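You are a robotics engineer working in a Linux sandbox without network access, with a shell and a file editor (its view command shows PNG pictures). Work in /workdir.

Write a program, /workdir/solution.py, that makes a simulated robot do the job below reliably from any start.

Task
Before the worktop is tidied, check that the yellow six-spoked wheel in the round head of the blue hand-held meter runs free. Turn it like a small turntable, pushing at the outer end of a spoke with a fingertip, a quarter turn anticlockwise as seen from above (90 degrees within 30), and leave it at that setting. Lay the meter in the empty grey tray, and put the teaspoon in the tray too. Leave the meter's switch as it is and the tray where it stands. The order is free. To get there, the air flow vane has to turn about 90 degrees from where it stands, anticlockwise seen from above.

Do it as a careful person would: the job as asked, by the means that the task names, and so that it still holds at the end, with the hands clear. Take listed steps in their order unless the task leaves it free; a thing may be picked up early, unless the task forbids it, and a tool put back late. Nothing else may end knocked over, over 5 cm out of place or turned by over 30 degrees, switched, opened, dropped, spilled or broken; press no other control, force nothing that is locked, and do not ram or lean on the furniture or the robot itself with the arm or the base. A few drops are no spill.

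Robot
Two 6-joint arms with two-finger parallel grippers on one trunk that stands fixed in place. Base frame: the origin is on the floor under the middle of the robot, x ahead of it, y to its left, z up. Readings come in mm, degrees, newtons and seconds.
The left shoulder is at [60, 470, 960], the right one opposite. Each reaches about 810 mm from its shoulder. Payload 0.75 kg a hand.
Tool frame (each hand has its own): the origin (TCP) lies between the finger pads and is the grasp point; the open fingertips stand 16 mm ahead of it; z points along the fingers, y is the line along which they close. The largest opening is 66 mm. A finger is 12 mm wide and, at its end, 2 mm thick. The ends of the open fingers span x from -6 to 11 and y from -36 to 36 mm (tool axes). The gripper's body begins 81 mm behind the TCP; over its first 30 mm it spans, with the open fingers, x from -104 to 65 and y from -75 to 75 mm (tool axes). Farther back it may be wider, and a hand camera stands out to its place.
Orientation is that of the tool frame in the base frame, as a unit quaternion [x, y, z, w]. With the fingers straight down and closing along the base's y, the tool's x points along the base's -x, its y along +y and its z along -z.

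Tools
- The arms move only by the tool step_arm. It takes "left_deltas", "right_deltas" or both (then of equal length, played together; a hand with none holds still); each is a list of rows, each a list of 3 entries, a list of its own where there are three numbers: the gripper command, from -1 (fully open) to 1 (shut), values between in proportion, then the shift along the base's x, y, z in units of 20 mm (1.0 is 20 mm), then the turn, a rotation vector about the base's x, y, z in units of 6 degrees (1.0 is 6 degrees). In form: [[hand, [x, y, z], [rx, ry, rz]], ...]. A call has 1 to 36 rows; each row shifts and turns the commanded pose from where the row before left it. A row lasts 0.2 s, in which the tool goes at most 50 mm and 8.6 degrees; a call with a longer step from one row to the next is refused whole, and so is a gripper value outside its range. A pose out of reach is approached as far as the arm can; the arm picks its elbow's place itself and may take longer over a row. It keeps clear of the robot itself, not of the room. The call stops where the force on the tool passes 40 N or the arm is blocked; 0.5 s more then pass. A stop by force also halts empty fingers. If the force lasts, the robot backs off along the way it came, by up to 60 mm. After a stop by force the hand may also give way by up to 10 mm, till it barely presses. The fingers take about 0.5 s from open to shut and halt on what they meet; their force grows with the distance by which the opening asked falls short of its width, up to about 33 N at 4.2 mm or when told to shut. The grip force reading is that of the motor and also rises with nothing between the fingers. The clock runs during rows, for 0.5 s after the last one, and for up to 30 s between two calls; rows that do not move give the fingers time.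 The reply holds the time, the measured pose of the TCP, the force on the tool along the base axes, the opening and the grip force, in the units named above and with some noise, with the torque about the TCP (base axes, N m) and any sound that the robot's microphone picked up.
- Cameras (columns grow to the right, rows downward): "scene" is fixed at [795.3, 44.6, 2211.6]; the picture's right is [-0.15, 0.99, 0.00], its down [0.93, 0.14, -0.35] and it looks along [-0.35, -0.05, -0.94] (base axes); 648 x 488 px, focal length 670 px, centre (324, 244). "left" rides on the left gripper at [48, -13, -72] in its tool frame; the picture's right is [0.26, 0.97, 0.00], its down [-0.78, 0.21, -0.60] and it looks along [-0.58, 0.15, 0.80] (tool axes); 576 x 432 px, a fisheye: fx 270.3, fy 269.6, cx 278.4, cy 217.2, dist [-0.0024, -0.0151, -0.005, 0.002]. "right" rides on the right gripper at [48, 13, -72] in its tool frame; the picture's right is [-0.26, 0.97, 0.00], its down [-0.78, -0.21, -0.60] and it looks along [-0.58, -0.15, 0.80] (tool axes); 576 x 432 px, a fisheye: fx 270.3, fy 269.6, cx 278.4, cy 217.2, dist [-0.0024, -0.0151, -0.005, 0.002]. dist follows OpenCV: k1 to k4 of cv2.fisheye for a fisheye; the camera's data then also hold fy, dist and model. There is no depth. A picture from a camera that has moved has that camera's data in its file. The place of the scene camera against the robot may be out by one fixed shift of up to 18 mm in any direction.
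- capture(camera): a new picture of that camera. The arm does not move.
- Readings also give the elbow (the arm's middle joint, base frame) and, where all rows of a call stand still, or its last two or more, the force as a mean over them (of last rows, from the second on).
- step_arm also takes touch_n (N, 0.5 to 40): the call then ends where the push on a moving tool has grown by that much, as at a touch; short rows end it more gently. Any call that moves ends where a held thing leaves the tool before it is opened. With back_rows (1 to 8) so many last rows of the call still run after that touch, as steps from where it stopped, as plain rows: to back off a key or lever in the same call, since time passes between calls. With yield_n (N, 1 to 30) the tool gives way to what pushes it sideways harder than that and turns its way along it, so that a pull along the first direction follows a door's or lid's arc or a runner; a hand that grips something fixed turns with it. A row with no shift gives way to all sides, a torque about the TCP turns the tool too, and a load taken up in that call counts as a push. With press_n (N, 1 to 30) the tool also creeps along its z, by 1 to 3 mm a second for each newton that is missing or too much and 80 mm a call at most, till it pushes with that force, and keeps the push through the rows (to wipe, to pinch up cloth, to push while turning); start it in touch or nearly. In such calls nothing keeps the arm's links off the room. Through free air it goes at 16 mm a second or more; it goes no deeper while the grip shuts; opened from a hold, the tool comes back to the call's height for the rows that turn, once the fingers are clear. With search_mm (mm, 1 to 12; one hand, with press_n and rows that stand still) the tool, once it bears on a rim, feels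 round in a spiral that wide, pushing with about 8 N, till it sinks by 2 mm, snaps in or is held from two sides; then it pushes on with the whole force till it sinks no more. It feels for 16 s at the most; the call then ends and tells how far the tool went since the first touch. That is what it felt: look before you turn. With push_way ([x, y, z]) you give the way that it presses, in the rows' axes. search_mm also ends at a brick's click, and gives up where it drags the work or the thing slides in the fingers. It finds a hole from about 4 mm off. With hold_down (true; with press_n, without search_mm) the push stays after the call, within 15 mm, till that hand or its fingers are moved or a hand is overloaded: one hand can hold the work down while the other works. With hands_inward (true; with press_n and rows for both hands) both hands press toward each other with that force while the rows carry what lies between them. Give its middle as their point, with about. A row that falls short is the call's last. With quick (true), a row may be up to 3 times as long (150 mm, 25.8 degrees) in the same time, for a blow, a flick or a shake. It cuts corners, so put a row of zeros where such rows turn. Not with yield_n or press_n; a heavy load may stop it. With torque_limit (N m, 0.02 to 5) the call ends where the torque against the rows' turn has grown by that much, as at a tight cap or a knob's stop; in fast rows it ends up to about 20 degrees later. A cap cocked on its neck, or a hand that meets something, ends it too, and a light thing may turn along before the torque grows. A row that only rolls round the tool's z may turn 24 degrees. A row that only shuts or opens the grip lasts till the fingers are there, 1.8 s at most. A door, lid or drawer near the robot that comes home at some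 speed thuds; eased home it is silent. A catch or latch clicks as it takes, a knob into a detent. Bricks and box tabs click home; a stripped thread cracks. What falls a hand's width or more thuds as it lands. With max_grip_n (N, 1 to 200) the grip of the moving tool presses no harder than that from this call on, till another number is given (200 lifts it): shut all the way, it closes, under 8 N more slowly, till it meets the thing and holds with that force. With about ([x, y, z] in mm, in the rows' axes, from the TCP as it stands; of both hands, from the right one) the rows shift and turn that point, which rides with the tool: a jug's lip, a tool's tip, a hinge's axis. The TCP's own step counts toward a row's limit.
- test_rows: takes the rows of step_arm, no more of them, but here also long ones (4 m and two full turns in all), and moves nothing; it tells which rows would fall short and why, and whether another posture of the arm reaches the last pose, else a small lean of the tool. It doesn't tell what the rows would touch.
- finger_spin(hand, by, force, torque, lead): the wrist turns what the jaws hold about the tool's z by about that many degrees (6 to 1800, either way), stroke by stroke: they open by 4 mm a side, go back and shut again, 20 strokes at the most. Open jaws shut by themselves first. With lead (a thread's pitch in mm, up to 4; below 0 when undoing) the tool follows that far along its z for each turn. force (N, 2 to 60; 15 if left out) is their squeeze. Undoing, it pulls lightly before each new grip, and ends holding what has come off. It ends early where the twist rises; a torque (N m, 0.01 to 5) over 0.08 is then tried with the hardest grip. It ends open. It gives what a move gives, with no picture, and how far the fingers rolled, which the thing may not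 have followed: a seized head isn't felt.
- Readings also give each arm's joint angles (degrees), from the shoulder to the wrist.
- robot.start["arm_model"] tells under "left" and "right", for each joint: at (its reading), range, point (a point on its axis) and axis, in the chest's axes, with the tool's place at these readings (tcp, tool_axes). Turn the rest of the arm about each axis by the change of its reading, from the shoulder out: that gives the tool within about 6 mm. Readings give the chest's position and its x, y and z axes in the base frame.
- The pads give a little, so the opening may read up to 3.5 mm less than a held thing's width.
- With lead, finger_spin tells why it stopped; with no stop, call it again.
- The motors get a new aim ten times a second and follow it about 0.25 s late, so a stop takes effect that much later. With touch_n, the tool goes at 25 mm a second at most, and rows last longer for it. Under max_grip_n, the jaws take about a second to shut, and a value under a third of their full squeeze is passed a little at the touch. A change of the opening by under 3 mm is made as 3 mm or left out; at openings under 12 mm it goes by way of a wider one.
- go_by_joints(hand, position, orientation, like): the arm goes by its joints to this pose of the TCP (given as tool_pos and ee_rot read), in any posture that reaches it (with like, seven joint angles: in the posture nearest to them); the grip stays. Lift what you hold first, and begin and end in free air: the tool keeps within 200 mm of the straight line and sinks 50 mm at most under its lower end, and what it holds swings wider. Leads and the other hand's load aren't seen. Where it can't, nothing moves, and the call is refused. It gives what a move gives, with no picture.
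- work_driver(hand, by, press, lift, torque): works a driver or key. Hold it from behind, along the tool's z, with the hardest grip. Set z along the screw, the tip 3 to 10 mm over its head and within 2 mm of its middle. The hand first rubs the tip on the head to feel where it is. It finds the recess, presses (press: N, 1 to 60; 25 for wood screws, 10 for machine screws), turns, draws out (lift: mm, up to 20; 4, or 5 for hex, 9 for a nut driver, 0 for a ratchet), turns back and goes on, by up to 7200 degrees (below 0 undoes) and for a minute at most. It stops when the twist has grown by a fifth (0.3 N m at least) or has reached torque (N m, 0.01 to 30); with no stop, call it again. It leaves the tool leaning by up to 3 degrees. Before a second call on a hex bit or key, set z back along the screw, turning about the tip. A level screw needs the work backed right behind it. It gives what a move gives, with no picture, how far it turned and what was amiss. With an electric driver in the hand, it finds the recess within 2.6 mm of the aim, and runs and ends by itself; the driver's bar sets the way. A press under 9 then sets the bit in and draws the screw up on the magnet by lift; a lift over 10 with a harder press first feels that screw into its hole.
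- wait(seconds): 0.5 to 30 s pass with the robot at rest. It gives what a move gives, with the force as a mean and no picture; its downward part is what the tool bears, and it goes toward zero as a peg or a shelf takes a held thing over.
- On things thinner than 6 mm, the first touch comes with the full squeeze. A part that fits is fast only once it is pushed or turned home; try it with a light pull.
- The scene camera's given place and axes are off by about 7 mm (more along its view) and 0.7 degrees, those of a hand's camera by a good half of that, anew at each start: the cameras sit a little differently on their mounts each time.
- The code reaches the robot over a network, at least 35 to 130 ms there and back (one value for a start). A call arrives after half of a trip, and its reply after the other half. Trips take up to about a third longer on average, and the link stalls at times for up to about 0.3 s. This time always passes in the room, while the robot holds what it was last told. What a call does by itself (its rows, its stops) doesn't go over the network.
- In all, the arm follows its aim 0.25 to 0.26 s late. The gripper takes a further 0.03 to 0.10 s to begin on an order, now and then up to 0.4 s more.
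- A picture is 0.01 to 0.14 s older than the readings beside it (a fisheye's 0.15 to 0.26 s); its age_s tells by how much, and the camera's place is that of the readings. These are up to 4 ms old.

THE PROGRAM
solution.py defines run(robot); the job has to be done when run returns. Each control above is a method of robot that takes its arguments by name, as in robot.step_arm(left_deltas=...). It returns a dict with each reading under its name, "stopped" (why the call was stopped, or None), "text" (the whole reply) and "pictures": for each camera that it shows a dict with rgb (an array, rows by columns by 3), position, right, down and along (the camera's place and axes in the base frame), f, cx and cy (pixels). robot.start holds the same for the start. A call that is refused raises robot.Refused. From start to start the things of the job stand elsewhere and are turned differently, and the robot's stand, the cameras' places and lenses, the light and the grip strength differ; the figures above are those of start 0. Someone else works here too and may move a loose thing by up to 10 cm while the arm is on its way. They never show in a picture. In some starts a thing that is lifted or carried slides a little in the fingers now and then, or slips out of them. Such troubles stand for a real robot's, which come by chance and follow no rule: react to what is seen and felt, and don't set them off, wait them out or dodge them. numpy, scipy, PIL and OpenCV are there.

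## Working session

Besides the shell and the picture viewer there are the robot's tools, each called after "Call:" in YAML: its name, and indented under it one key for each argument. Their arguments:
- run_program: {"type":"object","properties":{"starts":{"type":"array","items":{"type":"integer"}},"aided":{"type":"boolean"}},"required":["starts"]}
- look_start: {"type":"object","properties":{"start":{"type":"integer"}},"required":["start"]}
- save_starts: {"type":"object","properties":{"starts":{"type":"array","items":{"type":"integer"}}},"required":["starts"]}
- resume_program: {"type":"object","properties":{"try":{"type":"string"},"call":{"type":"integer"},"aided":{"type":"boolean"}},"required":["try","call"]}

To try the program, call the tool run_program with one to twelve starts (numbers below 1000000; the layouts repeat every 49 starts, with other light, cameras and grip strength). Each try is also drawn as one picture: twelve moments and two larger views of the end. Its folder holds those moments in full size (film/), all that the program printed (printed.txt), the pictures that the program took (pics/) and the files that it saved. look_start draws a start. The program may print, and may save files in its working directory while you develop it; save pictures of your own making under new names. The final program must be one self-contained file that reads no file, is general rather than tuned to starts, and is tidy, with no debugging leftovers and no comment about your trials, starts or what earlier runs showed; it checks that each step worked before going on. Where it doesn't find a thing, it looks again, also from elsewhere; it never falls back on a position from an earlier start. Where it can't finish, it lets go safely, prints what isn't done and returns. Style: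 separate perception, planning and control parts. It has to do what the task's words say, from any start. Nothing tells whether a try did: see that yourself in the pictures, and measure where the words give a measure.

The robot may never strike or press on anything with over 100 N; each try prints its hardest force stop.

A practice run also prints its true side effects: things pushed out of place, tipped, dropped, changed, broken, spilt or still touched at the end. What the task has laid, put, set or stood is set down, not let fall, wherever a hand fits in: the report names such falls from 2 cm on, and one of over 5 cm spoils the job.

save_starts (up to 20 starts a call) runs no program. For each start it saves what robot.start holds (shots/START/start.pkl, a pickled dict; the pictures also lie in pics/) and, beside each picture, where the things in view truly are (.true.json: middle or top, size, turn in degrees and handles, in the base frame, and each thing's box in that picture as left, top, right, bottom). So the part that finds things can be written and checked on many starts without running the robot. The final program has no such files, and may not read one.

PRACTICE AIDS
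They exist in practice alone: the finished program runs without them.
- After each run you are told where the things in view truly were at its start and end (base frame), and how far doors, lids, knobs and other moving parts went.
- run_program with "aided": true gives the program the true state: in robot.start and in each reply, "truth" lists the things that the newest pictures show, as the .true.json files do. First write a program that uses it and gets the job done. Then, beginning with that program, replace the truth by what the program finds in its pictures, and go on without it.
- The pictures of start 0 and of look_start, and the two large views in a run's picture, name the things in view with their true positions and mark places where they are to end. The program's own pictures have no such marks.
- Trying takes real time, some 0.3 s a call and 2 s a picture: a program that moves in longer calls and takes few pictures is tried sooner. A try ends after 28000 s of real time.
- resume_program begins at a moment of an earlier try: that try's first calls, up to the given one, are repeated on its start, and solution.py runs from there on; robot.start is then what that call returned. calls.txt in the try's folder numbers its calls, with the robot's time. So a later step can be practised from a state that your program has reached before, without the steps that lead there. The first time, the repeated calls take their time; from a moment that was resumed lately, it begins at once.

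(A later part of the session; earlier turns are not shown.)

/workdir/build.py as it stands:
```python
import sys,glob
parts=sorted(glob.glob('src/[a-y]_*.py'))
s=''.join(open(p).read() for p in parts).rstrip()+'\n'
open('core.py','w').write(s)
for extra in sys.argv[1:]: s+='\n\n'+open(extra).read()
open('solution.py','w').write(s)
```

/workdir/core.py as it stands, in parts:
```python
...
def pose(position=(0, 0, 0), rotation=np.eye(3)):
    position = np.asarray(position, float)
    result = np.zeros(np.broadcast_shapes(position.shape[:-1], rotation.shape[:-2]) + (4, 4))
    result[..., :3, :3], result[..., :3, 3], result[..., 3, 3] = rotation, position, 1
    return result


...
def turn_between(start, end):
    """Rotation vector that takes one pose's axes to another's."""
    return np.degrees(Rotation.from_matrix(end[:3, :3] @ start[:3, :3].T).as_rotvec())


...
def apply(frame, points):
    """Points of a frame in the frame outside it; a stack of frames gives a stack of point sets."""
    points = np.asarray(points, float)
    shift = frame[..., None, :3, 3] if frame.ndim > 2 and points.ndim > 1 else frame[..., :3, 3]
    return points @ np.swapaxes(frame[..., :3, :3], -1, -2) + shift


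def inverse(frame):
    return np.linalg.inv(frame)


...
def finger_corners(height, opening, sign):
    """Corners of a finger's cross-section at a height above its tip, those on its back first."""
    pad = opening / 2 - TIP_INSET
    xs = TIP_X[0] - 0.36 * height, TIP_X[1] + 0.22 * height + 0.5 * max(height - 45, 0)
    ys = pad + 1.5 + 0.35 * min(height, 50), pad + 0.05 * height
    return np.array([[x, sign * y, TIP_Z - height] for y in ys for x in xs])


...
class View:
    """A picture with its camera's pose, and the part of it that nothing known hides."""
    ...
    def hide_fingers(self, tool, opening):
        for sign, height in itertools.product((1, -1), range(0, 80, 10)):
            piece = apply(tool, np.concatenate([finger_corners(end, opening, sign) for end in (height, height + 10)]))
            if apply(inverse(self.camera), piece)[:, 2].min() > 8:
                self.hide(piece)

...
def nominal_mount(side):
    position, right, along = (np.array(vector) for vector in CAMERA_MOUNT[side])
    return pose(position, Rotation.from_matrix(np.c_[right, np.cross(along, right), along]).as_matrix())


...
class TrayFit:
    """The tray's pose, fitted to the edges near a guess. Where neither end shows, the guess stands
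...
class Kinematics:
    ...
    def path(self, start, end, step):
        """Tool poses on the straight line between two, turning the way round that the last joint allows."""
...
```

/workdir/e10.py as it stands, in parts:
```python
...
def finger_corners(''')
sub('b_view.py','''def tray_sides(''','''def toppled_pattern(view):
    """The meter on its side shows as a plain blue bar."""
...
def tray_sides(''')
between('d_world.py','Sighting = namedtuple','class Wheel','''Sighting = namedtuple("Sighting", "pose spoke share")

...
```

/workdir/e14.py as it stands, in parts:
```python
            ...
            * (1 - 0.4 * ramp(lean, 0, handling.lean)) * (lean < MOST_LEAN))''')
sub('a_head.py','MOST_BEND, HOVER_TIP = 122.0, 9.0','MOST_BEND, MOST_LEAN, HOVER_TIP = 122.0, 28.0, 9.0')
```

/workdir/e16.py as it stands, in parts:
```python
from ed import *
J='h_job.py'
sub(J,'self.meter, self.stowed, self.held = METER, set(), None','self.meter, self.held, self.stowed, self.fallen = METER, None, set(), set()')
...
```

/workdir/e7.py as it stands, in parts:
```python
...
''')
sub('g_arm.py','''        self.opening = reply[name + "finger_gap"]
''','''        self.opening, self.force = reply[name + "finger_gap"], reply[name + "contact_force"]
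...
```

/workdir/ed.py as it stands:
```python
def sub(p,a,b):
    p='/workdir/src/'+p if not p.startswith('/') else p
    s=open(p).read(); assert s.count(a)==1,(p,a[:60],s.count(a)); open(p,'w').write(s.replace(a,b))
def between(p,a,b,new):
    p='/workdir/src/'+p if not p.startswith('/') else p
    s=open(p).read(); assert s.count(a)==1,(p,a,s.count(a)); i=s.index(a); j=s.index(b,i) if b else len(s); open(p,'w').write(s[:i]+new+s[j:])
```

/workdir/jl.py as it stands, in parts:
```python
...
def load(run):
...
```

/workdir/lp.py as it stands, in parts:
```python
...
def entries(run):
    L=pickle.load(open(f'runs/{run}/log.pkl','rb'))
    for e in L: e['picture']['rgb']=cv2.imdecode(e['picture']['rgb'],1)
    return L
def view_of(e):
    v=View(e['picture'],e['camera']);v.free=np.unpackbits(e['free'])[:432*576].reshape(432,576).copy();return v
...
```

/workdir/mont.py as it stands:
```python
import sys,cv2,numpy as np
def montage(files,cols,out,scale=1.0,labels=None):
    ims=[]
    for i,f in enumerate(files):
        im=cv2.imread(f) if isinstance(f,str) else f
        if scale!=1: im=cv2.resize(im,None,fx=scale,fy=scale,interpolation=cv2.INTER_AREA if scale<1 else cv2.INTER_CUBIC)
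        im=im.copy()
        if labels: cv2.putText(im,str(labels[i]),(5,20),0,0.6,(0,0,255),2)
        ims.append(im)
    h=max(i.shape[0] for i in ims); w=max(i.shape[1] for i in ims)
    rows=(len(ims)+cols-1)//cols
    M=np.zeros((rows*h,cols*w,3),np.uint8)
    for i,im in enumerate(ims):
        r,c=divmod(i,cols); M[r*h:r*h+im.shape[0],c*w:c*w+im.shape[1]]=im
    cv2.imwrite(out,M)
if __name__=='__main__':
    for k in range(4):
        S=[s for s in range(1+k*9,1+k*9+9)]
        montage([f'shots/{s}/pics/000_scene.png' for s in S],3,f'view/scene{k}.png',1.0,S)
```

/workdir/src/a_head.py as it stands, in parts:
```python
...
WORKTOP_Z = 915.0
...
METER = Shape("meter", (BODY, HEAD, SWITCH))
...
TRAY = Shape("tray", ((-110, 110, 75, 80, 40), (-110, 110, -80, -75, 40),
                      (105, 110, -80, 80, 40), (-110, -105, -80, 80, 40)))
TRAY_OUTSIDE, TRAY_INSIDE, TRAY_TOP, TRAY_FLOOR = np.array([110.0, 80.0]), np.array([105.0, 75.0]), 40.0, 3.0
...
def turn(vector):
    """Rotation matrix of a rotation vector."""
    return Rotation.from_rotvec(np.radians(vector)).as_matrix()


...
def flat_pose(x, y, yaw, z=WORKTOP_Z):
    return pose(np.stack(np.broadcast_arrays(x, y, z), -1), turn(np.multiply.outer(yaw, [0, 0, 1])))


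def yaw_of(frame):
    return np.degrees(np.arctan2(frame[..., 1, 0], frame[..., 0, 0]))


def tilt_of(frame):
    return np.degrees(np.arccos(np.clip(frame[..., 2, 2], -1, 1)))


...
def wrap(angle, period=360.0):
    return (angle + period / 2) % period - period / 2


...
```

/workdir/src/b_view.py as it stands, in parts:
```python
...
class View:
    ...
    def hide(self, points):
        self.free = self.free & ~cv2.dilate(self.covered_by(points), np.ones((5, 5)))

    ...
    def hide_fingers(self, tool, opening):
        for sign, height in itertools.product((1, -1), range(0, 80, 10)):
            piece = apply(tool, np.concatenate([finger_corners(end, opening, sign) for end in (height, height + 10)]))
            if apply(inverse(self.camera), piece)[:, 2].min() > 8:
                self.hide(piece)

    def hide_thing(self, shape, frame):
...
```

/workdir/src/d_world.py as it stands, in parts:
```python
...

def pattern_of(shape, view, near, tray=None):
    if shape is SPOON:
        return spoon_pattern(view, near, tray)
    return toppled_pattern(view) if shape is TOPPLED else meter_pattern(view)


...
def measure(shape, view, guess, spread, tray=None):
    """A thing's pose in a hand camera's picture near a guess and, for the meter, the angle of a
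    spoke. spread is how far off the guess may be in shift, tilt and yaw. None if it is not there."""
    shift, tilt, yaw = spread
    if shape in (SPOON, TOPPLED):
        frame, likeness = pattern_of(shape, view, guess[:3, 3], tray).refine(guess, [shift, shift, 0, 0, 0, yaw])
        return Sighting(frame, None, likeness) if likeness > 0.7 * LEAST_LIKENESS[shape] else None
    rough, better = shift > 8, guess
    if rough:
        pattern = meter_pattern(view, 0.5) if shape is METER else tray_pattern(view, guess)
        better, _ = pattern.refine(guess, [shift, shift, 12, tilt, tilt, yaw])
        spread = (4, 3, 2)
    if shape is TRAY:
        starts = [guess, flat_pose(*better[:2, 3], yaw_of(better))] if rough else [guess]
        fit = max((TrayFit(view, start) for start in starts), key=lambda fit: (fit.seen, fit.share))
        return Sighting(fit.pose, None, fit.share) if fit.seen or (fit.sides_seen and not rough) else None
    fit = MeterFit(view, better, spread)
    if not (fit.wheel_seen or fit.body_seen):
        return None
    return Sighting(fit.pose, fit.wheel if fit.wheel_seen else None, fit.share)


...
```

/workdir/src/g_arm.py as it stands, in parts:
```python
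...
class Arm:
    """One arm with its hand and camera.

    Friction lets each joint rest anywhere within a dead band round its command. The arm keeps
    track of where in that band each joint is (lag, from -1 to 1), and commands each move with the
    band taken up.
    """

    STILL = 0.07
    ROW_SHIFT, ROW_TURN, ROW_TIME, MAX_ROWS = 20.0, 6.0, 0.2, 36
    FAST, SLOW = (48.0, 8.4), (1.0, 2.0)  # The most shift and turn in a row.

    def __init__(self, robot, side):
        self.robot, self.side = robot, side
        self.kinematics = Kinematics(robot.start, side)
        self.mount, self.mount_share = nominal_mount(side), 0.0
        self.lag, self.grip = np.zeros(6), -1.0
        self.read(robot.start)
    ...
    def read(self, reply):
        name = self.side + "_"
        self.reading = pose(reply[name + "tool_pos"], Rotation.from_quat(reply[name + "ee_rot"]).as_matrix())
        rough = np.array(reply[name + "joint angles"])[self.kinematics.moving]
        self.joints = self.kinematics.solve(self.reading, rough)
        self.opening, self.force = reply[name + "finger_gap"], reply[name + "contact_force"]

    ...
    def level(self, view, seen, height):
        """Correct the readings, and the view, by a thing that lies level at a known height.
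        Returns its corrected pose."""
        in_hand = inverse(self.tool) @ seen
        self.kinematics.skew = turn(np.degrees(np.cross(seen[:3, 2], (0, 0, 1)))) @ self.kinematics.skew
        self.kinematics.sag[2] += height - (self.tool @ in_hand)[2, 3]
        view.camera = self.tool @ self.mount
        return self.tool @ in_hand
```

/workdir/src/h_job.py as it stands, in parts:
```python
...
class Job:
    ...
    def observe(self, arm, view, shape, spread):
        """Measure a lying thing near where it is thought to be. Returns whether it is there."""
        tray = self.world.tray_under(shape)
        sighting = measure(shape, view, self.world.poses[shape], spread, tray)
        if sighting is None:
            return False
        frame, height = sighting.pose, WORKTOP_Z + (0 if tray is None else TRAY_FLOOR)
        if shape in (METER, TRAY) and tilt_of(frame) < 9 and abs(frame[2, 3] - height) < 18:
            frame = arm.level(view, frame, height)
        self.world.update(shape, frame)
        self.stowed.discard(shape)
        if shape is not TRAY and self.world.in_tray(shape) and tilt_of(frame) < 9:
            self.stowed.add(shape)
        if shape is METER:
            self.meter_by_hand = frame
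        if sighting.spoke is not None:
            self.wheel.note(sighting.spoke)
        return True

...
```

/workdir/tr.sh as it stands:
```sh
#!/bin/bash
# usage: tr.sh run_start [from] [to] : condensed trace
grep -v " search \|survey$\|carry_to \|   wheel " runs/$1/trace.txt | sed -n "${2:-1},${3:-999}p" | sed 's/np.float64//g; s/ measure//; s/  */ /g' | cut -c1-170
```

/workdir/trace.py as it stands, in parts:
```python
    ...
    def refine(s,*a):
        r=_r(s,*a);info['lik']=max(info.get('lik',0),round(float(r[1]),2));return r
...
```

View /workdir/view/m.png

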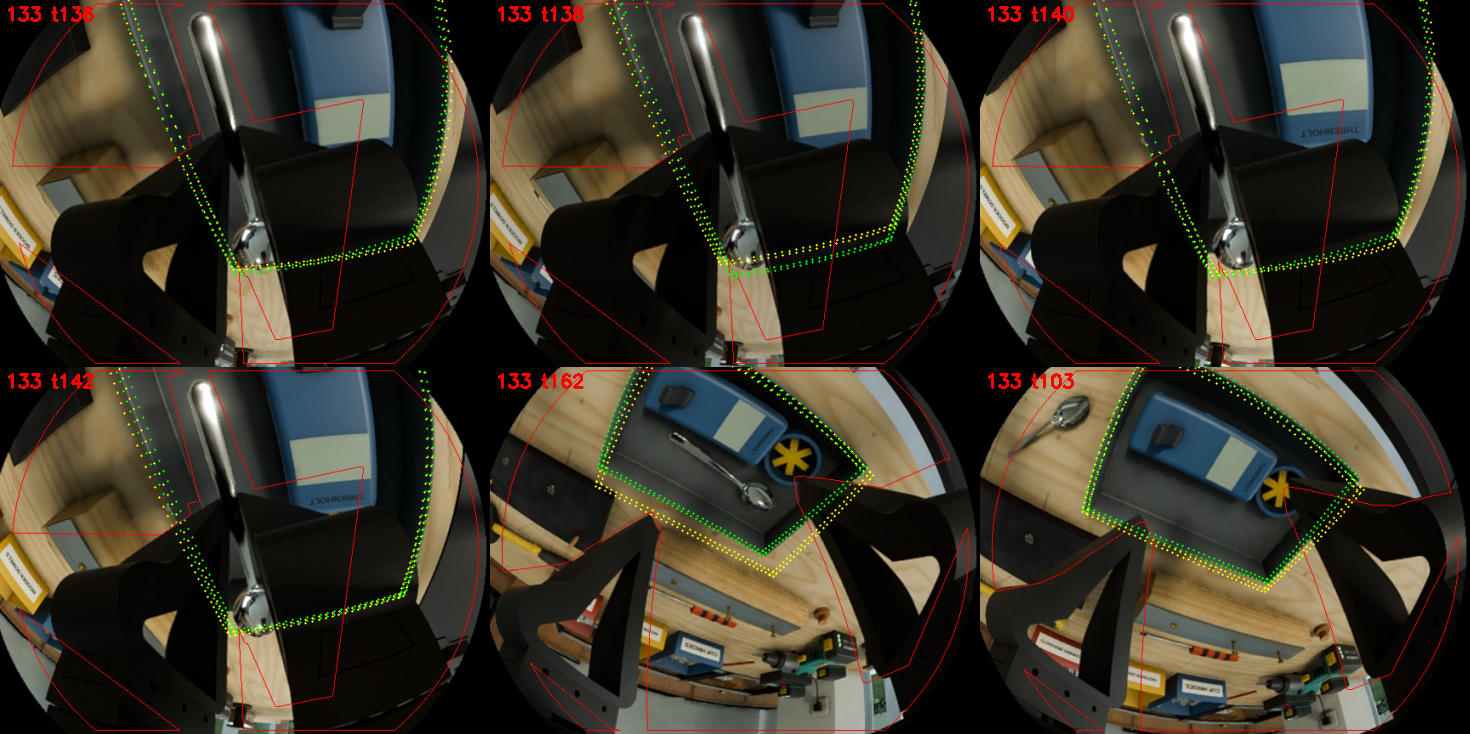

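```bash
cd /workdir && python - <<'E'
import glob,re
from lp import *
# median picture of the hand for each side and opening class
from collections import defaultdict
import pickle
G=defaultdict(list)
for r in sorted(glob.glob('runs/035_start*')+glob.glob('runs/032_start*')+glob.glob('runs/031_start*')):
    start,MOV=pickle.load(open(r+'/mov.pkl','rb'))
    byn={m['n']:m for m in MOV}
    for e in entries(r[5:]):
        m=byn.get(e['n']-1)
        if m is None or not e['picture'].get('model')=='fisheye':continue
        g=m['finger_gap'];c=6 if 4<g<8 else 54 if 53<g<56 else 30 if 28<g<32 else None
        if c and len(G[m['side'],c])<80:G[m['side'],c].append((e['picture']['rgb'],view_of(e).free if e['shape']!='tray' else None,e))
ims=[];lab=[]
for k in sorted(G):
    A=np.percentile(np.array([x[0] for x in G[k]]),85,axis=0)
    im=(255*(A/255)**0.5).astype(np.uint8)[...,::-1].copy()
    e=G[k][0][2];v=View(e['picture'],nominal_mount(k[0]));v.hide_fingers(np.eye(4),k[1])
    cs,_=cv2.findContours(v.free,cv2.RETR_LIST,cv2.CHAIN_APPROX_NONE);cv2.drawContours(im,cs,-1,(0,0,255),1)
    ims.append(im);lab.append('%s %d n%d'%(*k,len(G[k])))
montage(ims,3,'view/m.png',0.9,lab)
E
```

```text
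(no output)
```

View /workdir/view/m.png

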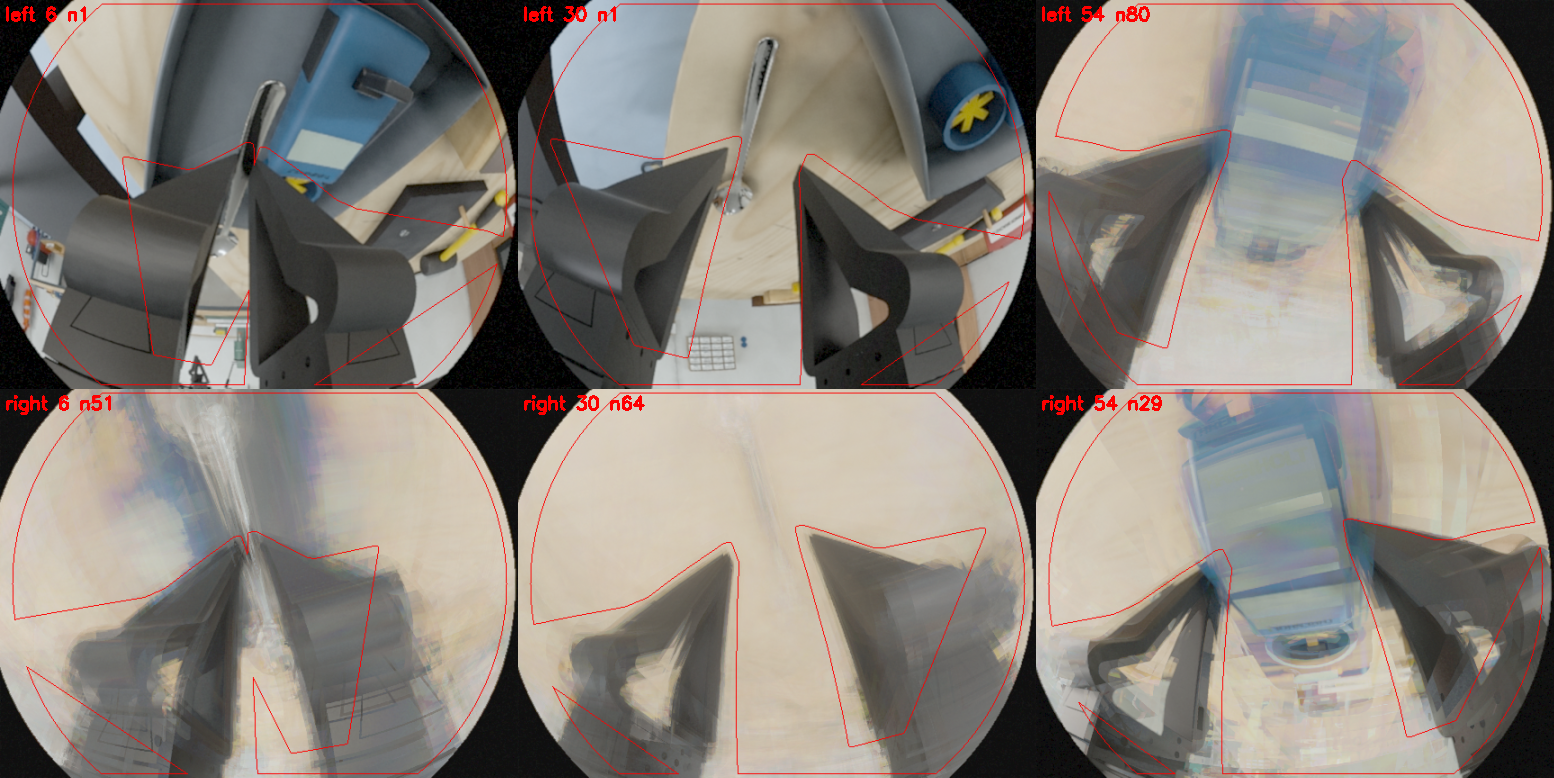

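```bash
cd /workdir && cat > m1.py <<'E'
import glob,re,os
from lp import *
from collections import defaultdict
import pickle
if not os.path.exists('m1.pkl'):
    G=defaultdict(list)
    for r in sorted(glob.glob('runs/035_start*')+glob.glob('runs/032_start*')+glob.glob('runs/031_start*')):
        start,MOV=pickle.load(open(r+'/mov.pkl','rb'))
        byn={m['n']:m for m in MOV}
        for e in entries(r[5:]):
            m=byn.get(e['n']-1)
            if m is None or not e['picture'].get('model')=='fisheye':continue
            g=m['finger_gap'];c=6 if 4<g<8 else 54 if 53<g<56 else 30 if 28<g<32 else 66 if g>65 else 22 if 20<g<24 else None
            if c and len(G[m['side'],c])<200:G[m['side'],c].append(e)
    G={k:(np.percentile(np.array([x['picture']['rgb'] for x in v]),80,axis=0),v[0]['picture']) for k,v in G.items()}
    pickle.dump(G,open('m1.pkl','wb'))
G=pickle.load(open('m1.pkl','rb'))
ims=[];lab=[]
for k in [('right',6),('right',30),('right',54),('right',66),('left',22),('left',66)]:
    A,p=G[k]
    im=(255*(A/255)**0.5).astype(np.uint8)[...,::-1].copy()
    v=View(p,nominal_mount(k[0]));v.hide_fingers(np.eye(4),k[1])
    cs,_=cv2.findContours(v.free,cv2.RETR_LIST,cv2.CHAIN_APPROX_NONE);cv2.drawContours(im,cs,-1,(0,0,255),1)
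    ims.append(im);lab.append('%s %d'%k)
montage(ims,3,'view/m.png',0.8,lab)
E
python - <<'E'
from ed import *
sub('b_view.py','''            piece = apply(tool, np.concatenate([finger_corners(end, opening, sign) for end in (height, height + 10)]))
            if apply(inverse(self.camera), piece)[:, 2].min() > 8:
                self.hide(piece)
''','''            self.hide(apply(tool, np.concatenate([finger_corners(height + rise, opening, sign) for rise in (0, 10)])))
''')
E
python build.py trace.py; python m1.py
```

```text
(no output)
```

View /workdir/view/m.png

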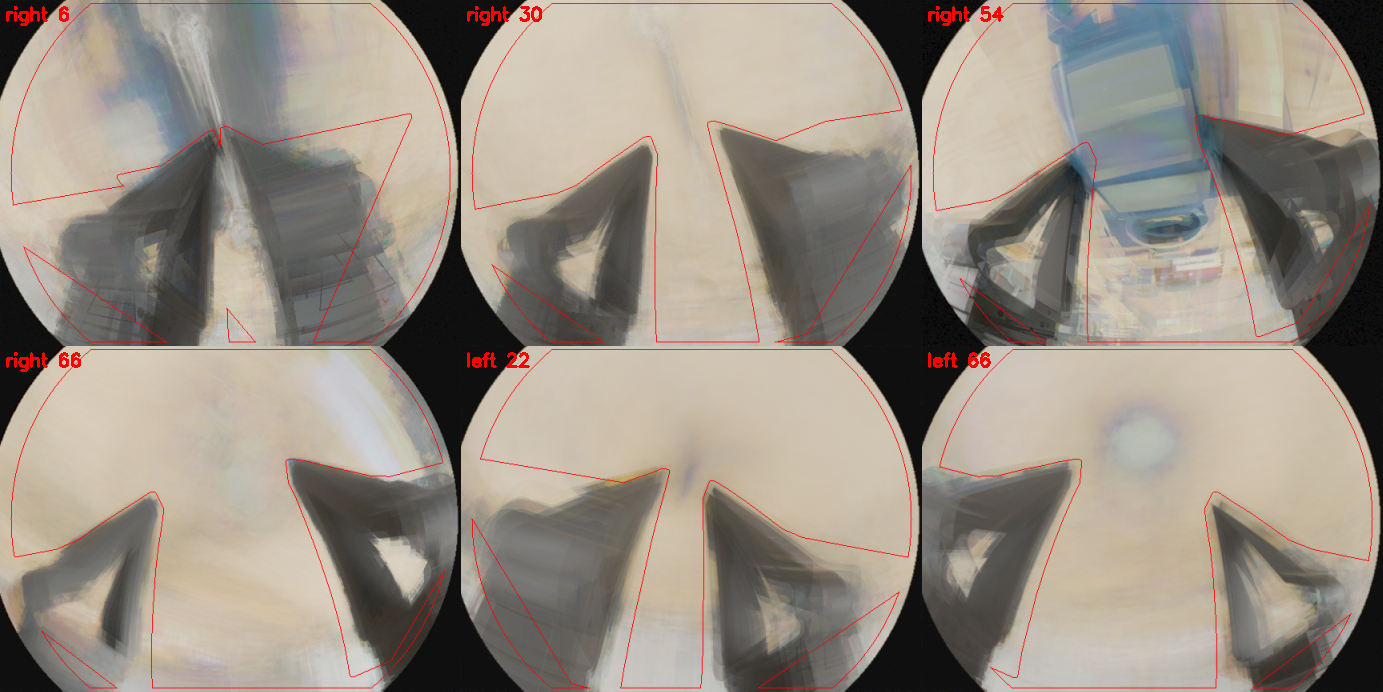

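```bash
cd /workdir && python - <<'E'
from ed import *
between('b_view.py','    def hide_fingers(','    def hide_thing','''    def hide_fingers(self, tool, opening):
        """Leave out the fingers, piece by piece, and their mounts out to the sides of the hand."""
        for sign, height in itertools.product((1, -1), range(0, 80, 10)):
            piece = [finger_corners(end, opening, sign) for end in (height, height + 10)]
            self.hide(apply(tool, np.vstack(piece + [[-20, sign * 100, -81]])))

''')
E
python build.py trace.py; python m1.py
```

```text
(no output)
```

View /workdir/view/m.png

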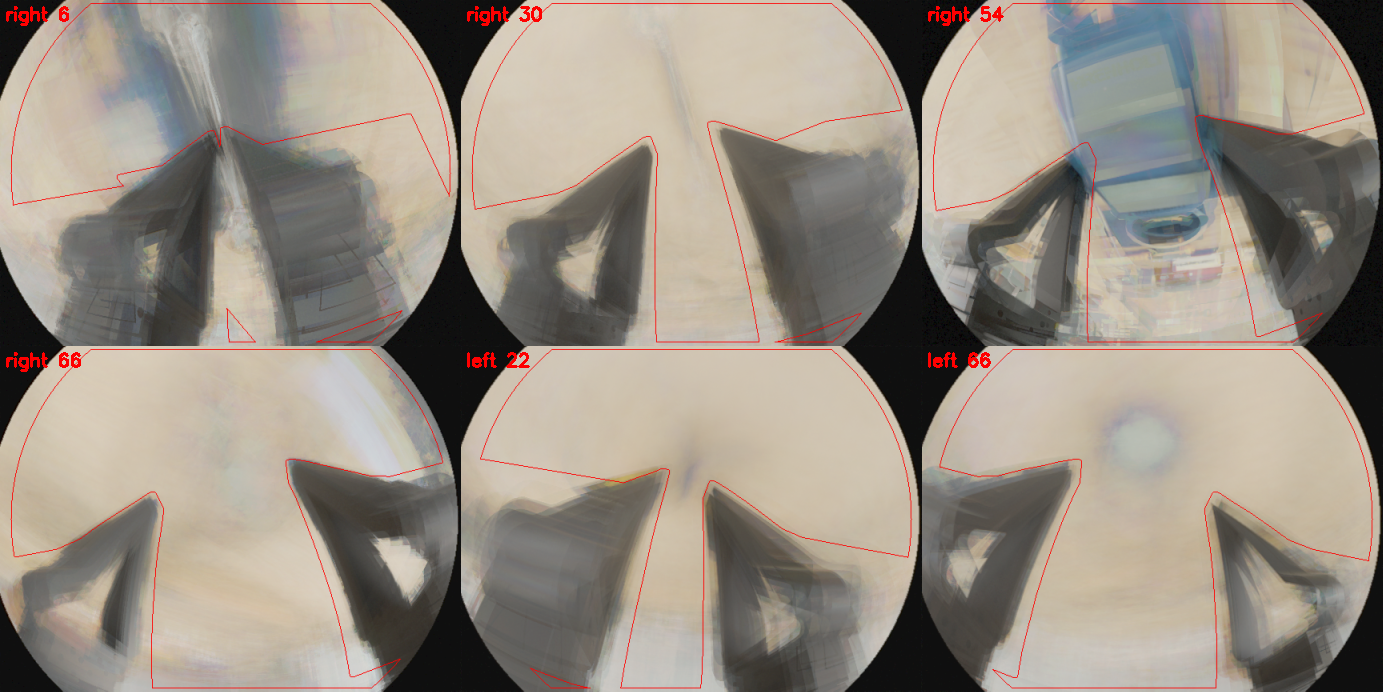

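```bash
cd /workdir && cat > an13.py <<'E'
# total skew and sag in use at each look
import glob,sys,pickle,numpy as np
from core import *
out=[]
for r in sorted(sum((glob.glob('runs/%s_start*'%a) for a in sys.argv[1:]),[])):
    L=pickle.load(open(r+'/log.pkl','rb'));A=[]
    for e in L:
        p=e['picture']
        if p.get('model')!='fisheye':continue
        C=pose(p['position'],Rotation.from_matrix(np.array([p['right'],p['down'],p['along']]).T).as_matrix())
        w=turn_between(C,e['camera']);A.append((np.hypot(*w[:2]),e['camera'][2,3]-C[2,3],e['n']))
    A=np.array(A);out.append((A[:,0].max(),A[:,1].min(),A[:,1].max(),np.median(A[:,0]),r[5:],int(A[A[:,0].argmax(),2])))
print(np.percentile(np.array([o[:4] for o in out],float),[0,10,50,90,100],axis=0).round(1))
for o in sorted(out)[-6:]:print('%.1f %.0f %.0f %.1f %s %d'%o)
E
python an13.py 030 031 032 035
```

```text
[[  1.6 -20.1  -0.3   1. ]
 [  2.7 -14.5   2.1   1.2]
 [  4.2  -5.4   7.8   2.2]
 [  6.4  -2.3  16.    3.7]
 [ 11.8   0.8  23.5   4.7]]
6.3 -20 9 4.0 030_start119 78
6.4 -20 7 4.0 031_start119 77
6.5 -16 10 3.8 035_start127 116
6.8 -6 8 4.1 035_start100 89
7.3 -14 5 3.6 035_start103 155
11.8 -8 8 2.6 035_start133 142
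```

```bash
cd /workdir && python - <<'E'
from ed import *
import re
sub('a_head.py','''def yaw_of(frame):''','''def flattened(frame, z=WORKTOP_Z):
    return flat_pose(*frame[:2, 3], yaw_of(frame), z)


def yaw_of(frame):''')
for f in ('d_world.py','h_job.py'):
    s=open('src/'+f).read()
    s=re.sub(r'flat_pose\(\*(\w+)\[:2, 3\], yaw_of\(\1\)',r'flattened(\1',s)
    open('src/'+f,'w').write(s)
sub('d_world.py','''def pattern_of(''','''def floor_height(tray):
    return WORKTOP_Z + (0 if tray is None else TRAY_FLOOR)


def pattern_of(''')
sub('d_world.py','''        frame, likeness = pattern_of(shape, view, guess[:3, 3], tray).refine(guess, [shift, shift, 0, 0, 0, yaw])
''','''        guess = flattened(guess, floor_height(tray))
        frame, likeness = pattern_of(shape, view, guess[:3, 3], tray).refine(guess, [shift, shift, 0, 0, 0, yaw])
''')
sub('h_job.py','''WORKTOP_Z + (0 if tray is None else TRAY_FLOOR)
        if shape in (METER, TRAY) and tilt_of(frame) < 9 and abs(frame[2, 3] - height) < 18:''','''floor_height(tray)
        if shape is TRAY or (shape is METER and tilt_of(frame) < 9 and abs(frame[2, 3] - height) < 18):''')
between('g_arm.py','''        """Correct the readings, and''','''        self.kinematics.sag[2]''','''        """Correct the readings, and the view, by a thing that lies level at a known height, unless
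        that takes more than the readings can be off. Returns the thing's corrected pose."""
        skew = turn(np.degrees(np.cross(seen[:3, 2], (0, 0, 1)))) @ self.kinematics.skew
        if tilt_of(skew) > self.MOST_SKEW:
            return seen
        in_hand = inverse(self.tool) @ seen
        self.kinematics.skew = skew
''')
sub('g_arm.py','    STILL = 0.07\n','    STILL, MOST_SKEW = 0.07, 9.0\n')
E
grep -n "flattened" src/*.py; awk 'length>120' src/*.py; python build.py trace.py
cat > q11.py <<'E'
import glob,sys,pickle,numpy as np
from multiprocessing import Pool
from lp import *
np.set_printoptions(precision=1,suppress=True)
def work(r):
    out=[];start,MOV=pickle.load(open('runs/'+r+'/mov.pkl','rb'));byn={m['n']:m for m in MOV}
    for e in entries(r):
        m=byn.get(e['n']-1)
        if e['shape']=='tray' and e['spread'][0]<8 and m:
            v=view_of(e);t=e['truth'].get('door kit tray');old=measure(TRAY,v,e['guess'],e['spread'])
            w=View(e['picture'],nominal_mount(m['side']));w.hide_fingers(np.eye(4),m['finger_gap']);v.free=v.free&w.free
            new=measure(TRAY,v,e['guess'],e['spread'])
            f=lambda s:np.full(5,np.nan) if s is None else np.r_[s.pose[:2,3]-t['centre'][:2],s.pose[2,3]-915,wrap(yaw_of(s.pose)-t['yaw'],180),tilt_of(s.pose)]
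            if t:out.append((r,e['n'],m['finger_gap'],f(old),f(new)))
    return out
if __name__=='__main__':
    rs=[r[5:] for r in sorted(sum((glob.glob('runs/%s_start*'%a) for a in sys.argv[1:]),[]))]
    with Pool(4) as p:R=sum(p.map(work,rs),[])
    for lo,hi in ((0,12),(45,60),(60,70)):
        S=[x for x in R if lo<x[2]<hi]
        for k in (3,4):
            E=np.array([x[k] for x in S]);print(lo,len(S),'none',np.isnan(E[:,0]).sum(),'rms',np.sqrt(np.nanmean(E**2,0)),'max',np.nanmax(np.abs(E),0))
    for x in R:
        if not np.allclose(x[3],x[4],atol=2.5,equal_nan=True):print(x[0],x[1],x[2],x[3],x[4])
E
python q11.py 030 031 032 035
```

```text
src/a_head.py:109:def flattened(frame, z=WORKTOP_Z):
src/d_world.py:28:    return flattened(frame) if likeness > LEAST_LIKENESS[shape] else None
src/d_world.py:36:        guess = flattened(guess, floor_height(tray))
src/d_world.py:45:        starts = [guess, flattened(better)] if rough else [guess]
src/h_job.py:111:        if shape is self.meter and self.find_fallen_meter(arm, view, flattened(frame)):
src/h_job.py:319:        start, end = (flattened(frame, WORKTOP_Z + CARRY_HEIGHT) for frame in (thing, place))
src/h_job.py:380:                self.world.poses[self.held.shape] = flattened(thing)
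0 72 none 11 rms [5.  7.4 3.  2.5 1.3] max [15.8 24.4  9.3  7.4  4.7]
0 72 none 12 rms [5.5 6.5 3.1 2.5 1. ] max [19.2 21.8 11.3  7.4  3.7]
45 69 none 11 rms [3.8 6.5 2.  2.2 0.9] max [10.9 18.5  5.2  5.5  2.4]
45 69 none 14 rms [3.7 6.  2.3 2.1 0.9] max [10.9 17.   5.8  6.1  2.3]
60 31 none 0 rms [4.7 6.6 4.9 1.7 2.4] max [11.  13.3 12.2  3.5  5.7]
60 31 none 0 rms [4.7 6.5 4.8 1.6 2.5] max [11.  13.3 12.2  3.5  5.7]
030_start107 87 54.5 [nan nan nan nan nan] [ 0.9 -4.3 -2.9 -1.3  1.4]
030_start110 120 54.4 [-0.3 -3.6 -3.2 -1.9  0.3] [-0.8 -7.7 -3.3 -2.   0.2]
030_start119 81 54.4 [  5.6 -17.6  -3.    5.4   2. ] [nan nan nan nan nan]
030_start122 73 54.6 [ 3.9  1.7  0.7 -2.4  0.7] [ 0.7  2.   0.8 -2.4  1. ]
030_start125 73 54.2 [ 5.  -8.8 -0.6 -2.7  0.5] [nan nan nan nan nan]
031_start3 78 54.3 [ 4.3 -3.3  2.2 -1.4  0.3] [nan nan nan nan nan]
032_start99 131 6.5 [ 2.1 11.6  0.1  1.9  0.6] [1.  5.4 3.9 2.  0. ]
035_start103 129 5.6 [-10.1  10.3   8.5  -1.6   2. ] [-10.1  -1.7   8.7  -1.6   1.9]
035_start103 133 5.6 [-0.1 -4.3 -7.2 -2.5  1.3] [-19.2  11.9  11.3  -1.4   0.6]
035_start103 135 5.6 [  1.5 -14.8  -3.6  -0.3   3. ] [ 2.2 -2.2 -2.7  1.2  3.7]
035_start103 137 5.6 [ -0.1 -24.4  -0.5  -0.4   1. ] [ -0.1 -18.    0.1  -0.1   0.9]
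035_start112 54 65.9 [ 2.3 -4.3 -2.3  3.   2.3] [ 3.5 -2.1 -0.5  0.4  4.3]
035_start118 129 6.1 [ 8.1  7.3 -9.3 -1.9  1.2] [nan nan nan nan nan]
035_start121 122 54.9 [ 4.4 -6.7  1.5 -2.3  0.2] [nan nan nan nan nan]
035_start127 189 54.6 [3.  7.  1.2 1.5 0.8] [3.  9.8 5.8 0.8 0.5]
035_start133 136 5.7 [ 0.6  0.1 -0.   0.4  4.7] [ 1.8  1.2 -2.1  0.4  0.4]
035_start133 138 5.7 [-8.1 21.7 -0.   0.7  0.5] [-7.  -0.3 -0.1  0.5  0.3]
035_start133 140 5.7 [-8.4 13.4  1.   0.5  4.6] [-7.4 21.8 -1.1  0.6  0.5]
```

```bash
cd /workdir && ./tr.sh 035_start103 | awk '/stow teaspoon/{n++} n>=1' | grep -v "miss\|lower" | cut -c1-150; python lp.py 035_start103:t129,t131,t133,t135,t137,t155
```

```text
168.0 #100 stow teaspoon
173.1 #103 teaspoon 30 1.0 [ 458.6 -235.4 915. ] y14 t0.0 TRUE [ 465. -245. 922.] 15 t0
173.1 #103 plan_carry right 0.87 (30, 10, 12, 60) hold [-7.8 -0.2 15.8] y180 p-12 place [355.1 -51.6 918. ] y-90 t0.0 rel [ 0. -42. 3.] y0 t0.0
173.1 #103 check_tray right
175.6 #105 tray 30 0.41 [18 22 8 23] 0.66 [381.2 -48.6 913.2] y-86 t6.5 TRUE [390. -51. 935.] 93 t0
175.6 #105 meter 30 0.8 [40 67 44 22] 0.98 [416. -55. 922.1] y94 t2.9 spoke -0.6 TRUE [410. -54. 933.] 93 t0 w89.4
175.6 #105 pick right teaspoon 
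179.8 #108 teaspoon 30 1.0 [ 466.1 -244.1 915. ] y15 t0.0 TRUE [ 465. -245. 922.] 15 t0
183.7 #111 teaspoon 6 1.0 [ 466.1 -244.1 915. ] y15 t0.0 TRUE [ 465. -245. 922.] 15 t0
184.9 #113 teaspoon 6 0.99 [ 465.1 -244.5 915. ] y15 t0.0 TRUE [ 465. -245. 922.] 15 t0
194.4 #121 touch_down [-0.3 0.2 2.1] F[-7.8 -4.6 3.9] slack 76
196.3 #122 MOVED teaspoon [-1. 4. 1.]
196.3 #123 check_hold gap 5.6 hold [-7.8 -0.2 15.8] y180 p-12.0 thing [ 463.4 -241.4 916.6] y15 t0.7 slack 76
198.4 #125 check_hold gap 5.6 hold [-7.8 -0.2 15.8] y180 p-12.0 thing [ 464.7 -244.6 968.2] y15 t0.4 slack 56
204.3 #129 check_hold gap 5.6 hold [-7.8 -0.2 15.8] y180 p-12.0 thing [358.1 -55.2 965.6] y-86 t2.4 slack 68
204.3 #129 tray 6 [ 5 15 0 12] 0.68 [379.9 -40.7 923.5] y-89 t2.0 TRUE [390. -51. 935.] 93 t0
205.7 #131 check_hold gap 5.6 hold [-7.8 -0.2 15.8] y180 p-12.0 thing [357.2 -55.2 966.7] y-86 t0.4 slack 61
207.1 #133 check_hold gap 5.6 hold [-7.8 -0.2 15.8] y180 p-12.0 thing [339.7 -39.7 973.5] y-89 t0.7 slack 61
207.1 #133 tray 6 [ 9 22 2 4] 0.74 [389.9 -55.3 907.8] y-89 t1.3 TRUE [390. -51. 935.] 93 t0
208.4 #135 check_hold gap 5.6 hold [-7.8 -0.2 15.8] y180 p-12.0 thing [347.5 -52.7 971.9] y-89 t0.7 slack 68
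208.4 #135 tray 6 [ 8 20 1 9] 0.78 [391.5 -65.8 911.4] y-87 t3.0 TRUE [390. -51. 935.] 93 t0
209.7 #137 check_hold gap 5.6 hold [-7.8 -0.2 15.8] y180 p-12.0 thing [345.9 -71.8 969.9] y-87 t0.1 slack 93
209.7 #137 tray 6 [ 9 20 0 11] 0.83 [389.9 -75.4 914.5] y-87 t1.0 TRUE [390. -51. 935.] 93 t0
209.7 #137 carry_to_tray goal rel [ 0. -42. 3.] y-0 t0.0
209.7 #137 set_down right 
221.9 #147 touch_down [-0.4 2.2 6.9] F[-2.1 -2. 7.1] slack 119
229.8 #152 check_tray right
236.2 #155 tray 30 0.38 [15 20 5 22] 0.76 [383.5 -52.9 915.9] y-85 t6.5 TRUE [390. -50. 935.] 93 t0
236.2 #155 meter 30 0.78 [40 66 42 21] 0.99 [418.2 -55.5 922.5] y95 t4.1 spoke -0.6 TRUE [410. -53. 933.] 93 t0 w89.4
236.2 #155 teaspoon 30 0.8 [342.7 -79.1 918. ] y-86 t0.0 TRUE [344. -75. 926.] -88 t0Traceback (most recent call last):
  File "/workdir/lp.py", line 26, in <module>
    e=[e for e in L if e['n']==int(n[1:]) and e['shape']==sh][-1];ims.append(draw(e));lab.append(run[9:]+' '+n)
      ~~~~~~~~~~~~~~~~~~~~~~~~~~~~~~~~~~~~~~~~~~~~~~~~~~~~~~~^^^^
IndexError: list index out of range
```

View /workdir/view/m.png

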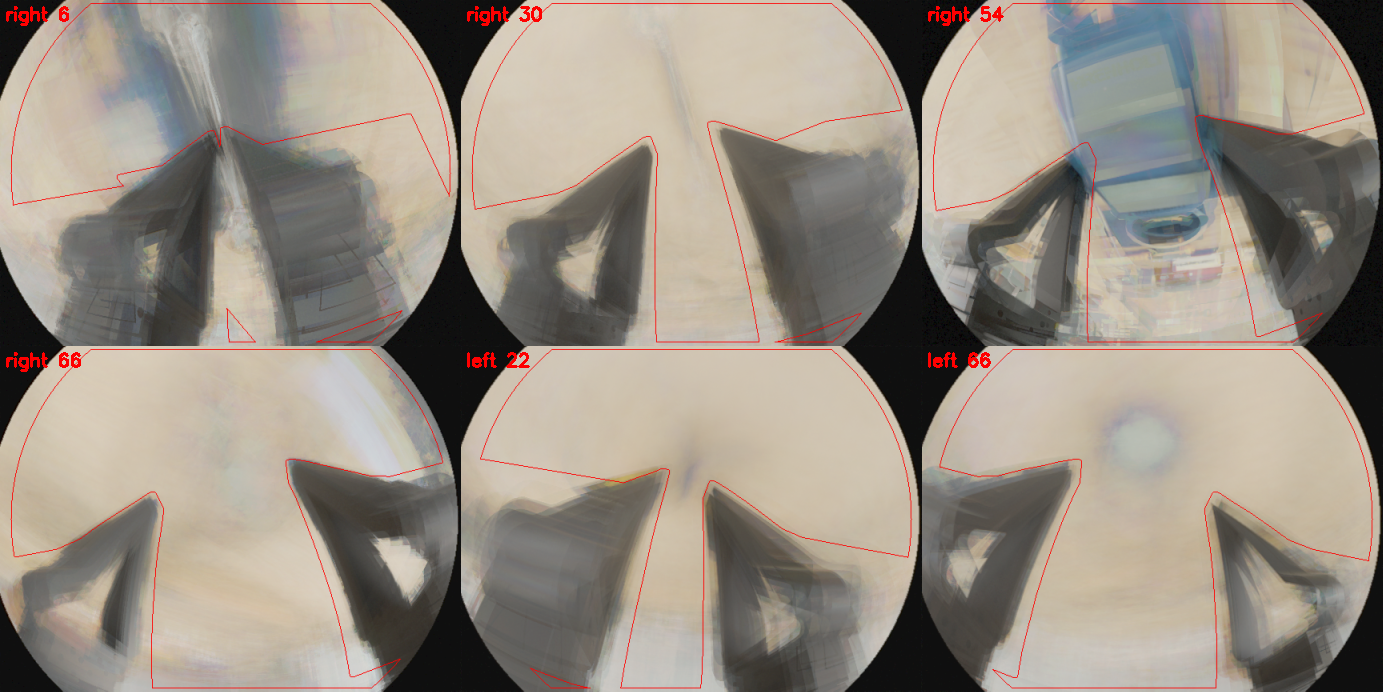

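```bash
cd /workdir && python lp.py 035_start103:t105,t129,t133,t135,t137,t155
```

```text
(no output)
```

View /workdir/view/m.png

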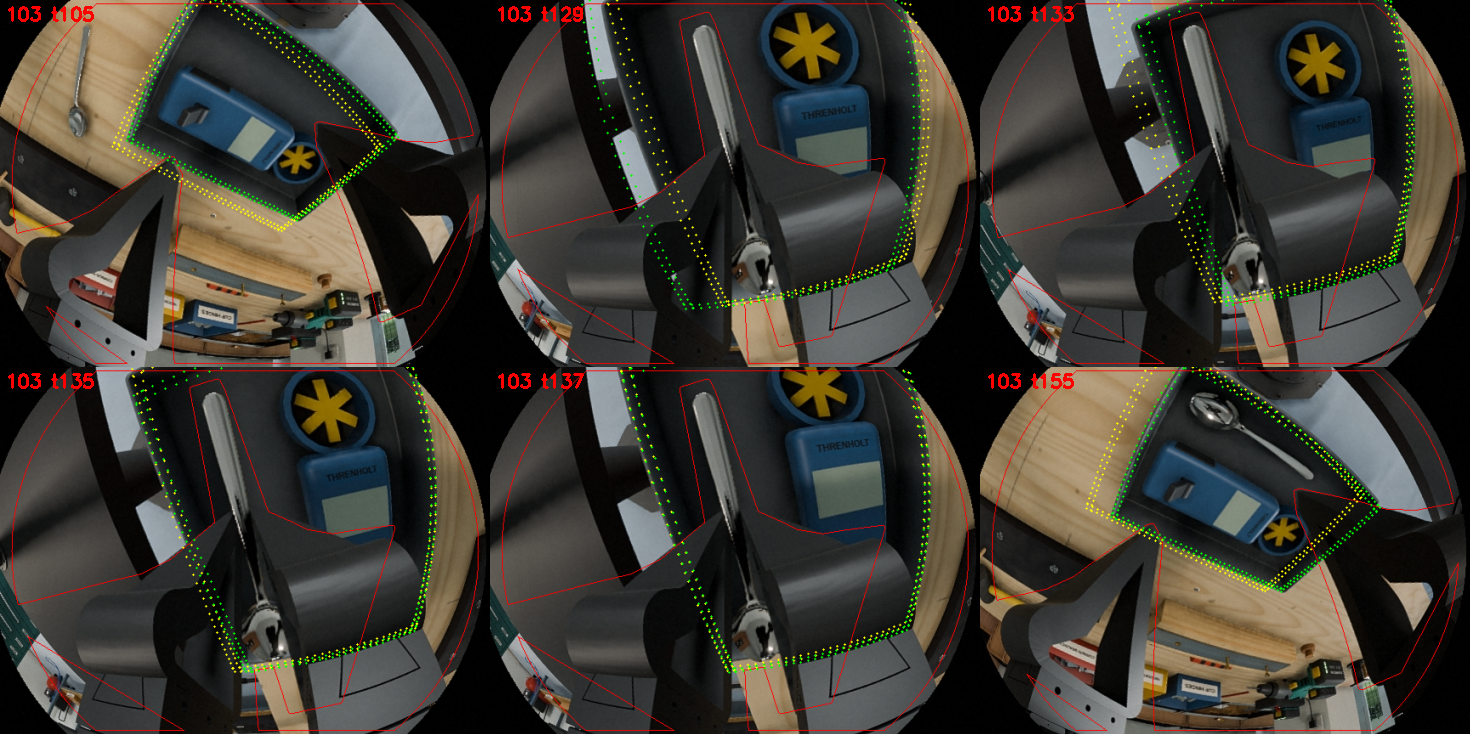

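```bash
cd /workdir && cat > q12.py <<'E'
import glob,sys,pickle,numpy as np
from multiprocessing import Pool
import core
from lp import *
np.set_printoptions(precision=1,suppress=True)
def lev(v,seen,h):
    tool=v.camera@inverse(nominal_mount('right'));R=turn(np.degrees(np.cross(seen[:3,2],(0,0,1))))
    ch=pose(tool[:3,3])@pose(rotation=R)@pose(-tool[:3,3]);ch=pose([0,0,h-(ch@seen)[2,3]])@ch
    v.camera=ch@v.camera;return ch
def tight(v,g,sp):
    f=core.fit_outline
    core.fit_outline=lambda view,c,m,s,spread,*a:f(view,c,m,s,sp,*a)
    try:return TrayFit(v,g@pose([0,0,-3]))
    finally:core.fit_outline=f
def work(r):
    out=[];car=[];start,MOV=pickle.load(open('runs/'+r+'/mov.pkl','rb'));byn={m['n']:m for m in MOV}
    L=entries(r);lastm=None
    for i,e in enumerate(L):
        T=e.get('truth',{});t=T.get('door kit tray');m=T.get('air flow meter')
        if e['shape']!='tray' or not t or not m:continue
        Tt=flat_pose(*t['centre'][:2],t['yaw']);Mt=flat_pose(*m['centre'][:2],m['yaw']+90,918)
        if np.abs((inverse(Tt)@Mt)[:2,3]).max()>50 or m['centre'][2]>935:continue
        def err(TT,MM):
            a=inverse(flattened(MM))@flattened(TT);b=inverse(Mt)@Tt
            return np.r_[a[:2,3]-b[:2,3],wrap(yaw_of(a)-yaw_of(b),180)]
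        mv=byn.get(e['n']-1)
        def fresh():
            v=view_of(e)
            if mv:w=View(e['picture'],nominal_mount(mv['side']));w.hide_fingers(np.eye(4),mv['finger_gap']);v.free=v.free&w.free
            return v
        if e['spread'][0]>8 and e['pose'] is not None and i+1<len(L) and L[i+1]['n']==e['n'] and L[i+1]['shape']=='meter' and L[i+1]['pose'] is not None:
            v=fresh();T1=lev(v,e['pose'],915)@e['pose'];v.camera=L[i+1]['camera'];M=L[i+1]['pose'];ch=lev(v,M,918);M=ch@M
            f=tight(v,flattened(ch@T1),[6,6,1,0.4,0.4,3]);f2=tight(v,flattened(ch@T1),[6,6,5,2,2,3])
            out.append((r,e['n'],err(T1,M),err(ch@T1,M),err(f.pose,M),err(f2.pose,M),f.share));lastm=(inverse(T1)@M)
        elif e['spread'][0]<8 and lastm is not None and mv and mv['finger_gap']<12:
            g=e['guess']@lastm;res=[]
            for sp in ((6,2,3),(30,6,12)):
                s=measure(METER,fresh(),g,sp)
                res.append(np.full(6,np.nan) if s is None else np.r_[s.pose[:2,3]-Mt[:2,3],s.pose[2,3]-918,wrap(yaw_of(s.pose)-yaw_of(Mt)),tilt_of(s.pose),s.share*10])
            car.append((r,e['n'],*res))
    return out,car
if __name__=='__main__':
    rs=[r[5:] for r in sorted(sum((glob.glob('runs/%s_start*'%a) for a in sys.argv[1:]),[]))]
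    with Pool(4) as p:R=p.map(work,rs)
    A=sum((x[0] for x in R),[]);C=sum((x[1] for x in R),[])
    for k,n in ((2,'now'),(3,'same picture'),(4,'tight refit'),(5,'free refit')):
        E=np.array([x[k] for x in A]);print(n,len(E),'mean',E.mean(0),'rms',np.sqrt((E**2).mean(0)),'max',np.abs(E).max(0))
    for k in (2,3):
        E=np.array([x[k] for x in C]);print(len(E),'none',np.isnan(E[:,0]).sum(),'rms',np.sqrt(np.nanmean(E**2,0)),'max',np.nanmax(np.abs(E),0))
    for x in C:
        if not np.allclose(x[2],x[3],atol=2,equal_nan=True):print(*x)
E
python q12.py 030 031 032 035
```

```text
now 155 mean [0.5 0.5 0.1] rms [4.5 5.3 0.6] max [36.2 12.1  4.1]
same picture 155 mean [0.4 0.  0.1] rms [2.6 3.3 0.6] max [26.4 31.1  4.2]
tight refit 155 mean [ 0.2 -0.   0. ] rms [1.4 2.7 0.5] max [ 4.8 28.2  1.3]
free refit 155 mean [0.5 0.  0. ] rms [2.6 3.1 0.6] max [26.4 28.6  4.2]
72 none 4 rms [3.  3.8 2.9 2.4 1.4 9.8] max [12.5 11.7  9.5  8.4  5.1 10. ]
72 none 3 rms [3.2 3.8 3.6 2.3 2.1 9.7] max [13.3 11.7 16.3  7.1  9.  10.2]
030_start107 138 [-0.2  3.4  4.7  2.9  1.2 10. ] [nan nan nan nan nan nan]
030_start116 123 [ 1.1 -0.7  2.2 -3.3  0.4 10. ] [ 2.6  0.7  1.1 -2.6  2.7 10. ]
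032_start114 119 [-1.6 -4.1 -0.3  1.4  3.5 10. ] [ 2.9 -2.7 -5.  -0.1  1.3 10. ]
032_start117 150 [ 5.3 -3.2  1.6 -0.1  0.7 10. ] [ 5.5  2.6 -3.9 -1.7  5.6 10. ]
032_start99 129 [-4.6  7.4  1.9  2.2  0.7 10. ] [-4.   7.3  1.5  2.   3.9 10. ]
035_start103 133 [nan nan nan nan nan nan] [-1.3  0.6 -6.3 -1.9  2.1  9.5]
035_start103 137 [nan nan nan nan nan nan] [-1.3 -2.   3.5  0.4  1.4 10. ]
035_start112 129 [-7.  -0.6  5.2  8.4  5.1 10. ] [-3.8 -1.   1.4  7.1  1.3 10. ]
035_start115 171 [-1.7  0.3  1.1  1.1  0.8 10. ] [-1.3 -1.8  3.2  1.8  1.7 10. ]
035_start124 150 [-0.2 -0.3  0.5  1.7  0.9 10. ] [-4.8 -2.8 -3.5  0.5  9.   5.5]
035_start130 121 [0.9 2.6 9.5 1.4 3.8 9.8] [nan nan nan nan nan nan]
035_start133 138 [-3.6 -0.2  4.  -0.6  3.  10. ] [-13.3   4.4 -10.7  -0.2   4.6   7.7]
035_start133 140 [nan nan nan nan nan nan] [ -4.8   4.8 -16.3  -0.8   1.6   6.2]
035_start133 142 [-12.5   2.    2.   -2.    2.1   7.6] [-8.5  0.6  4.  -1.2  4.7 10. ]
```

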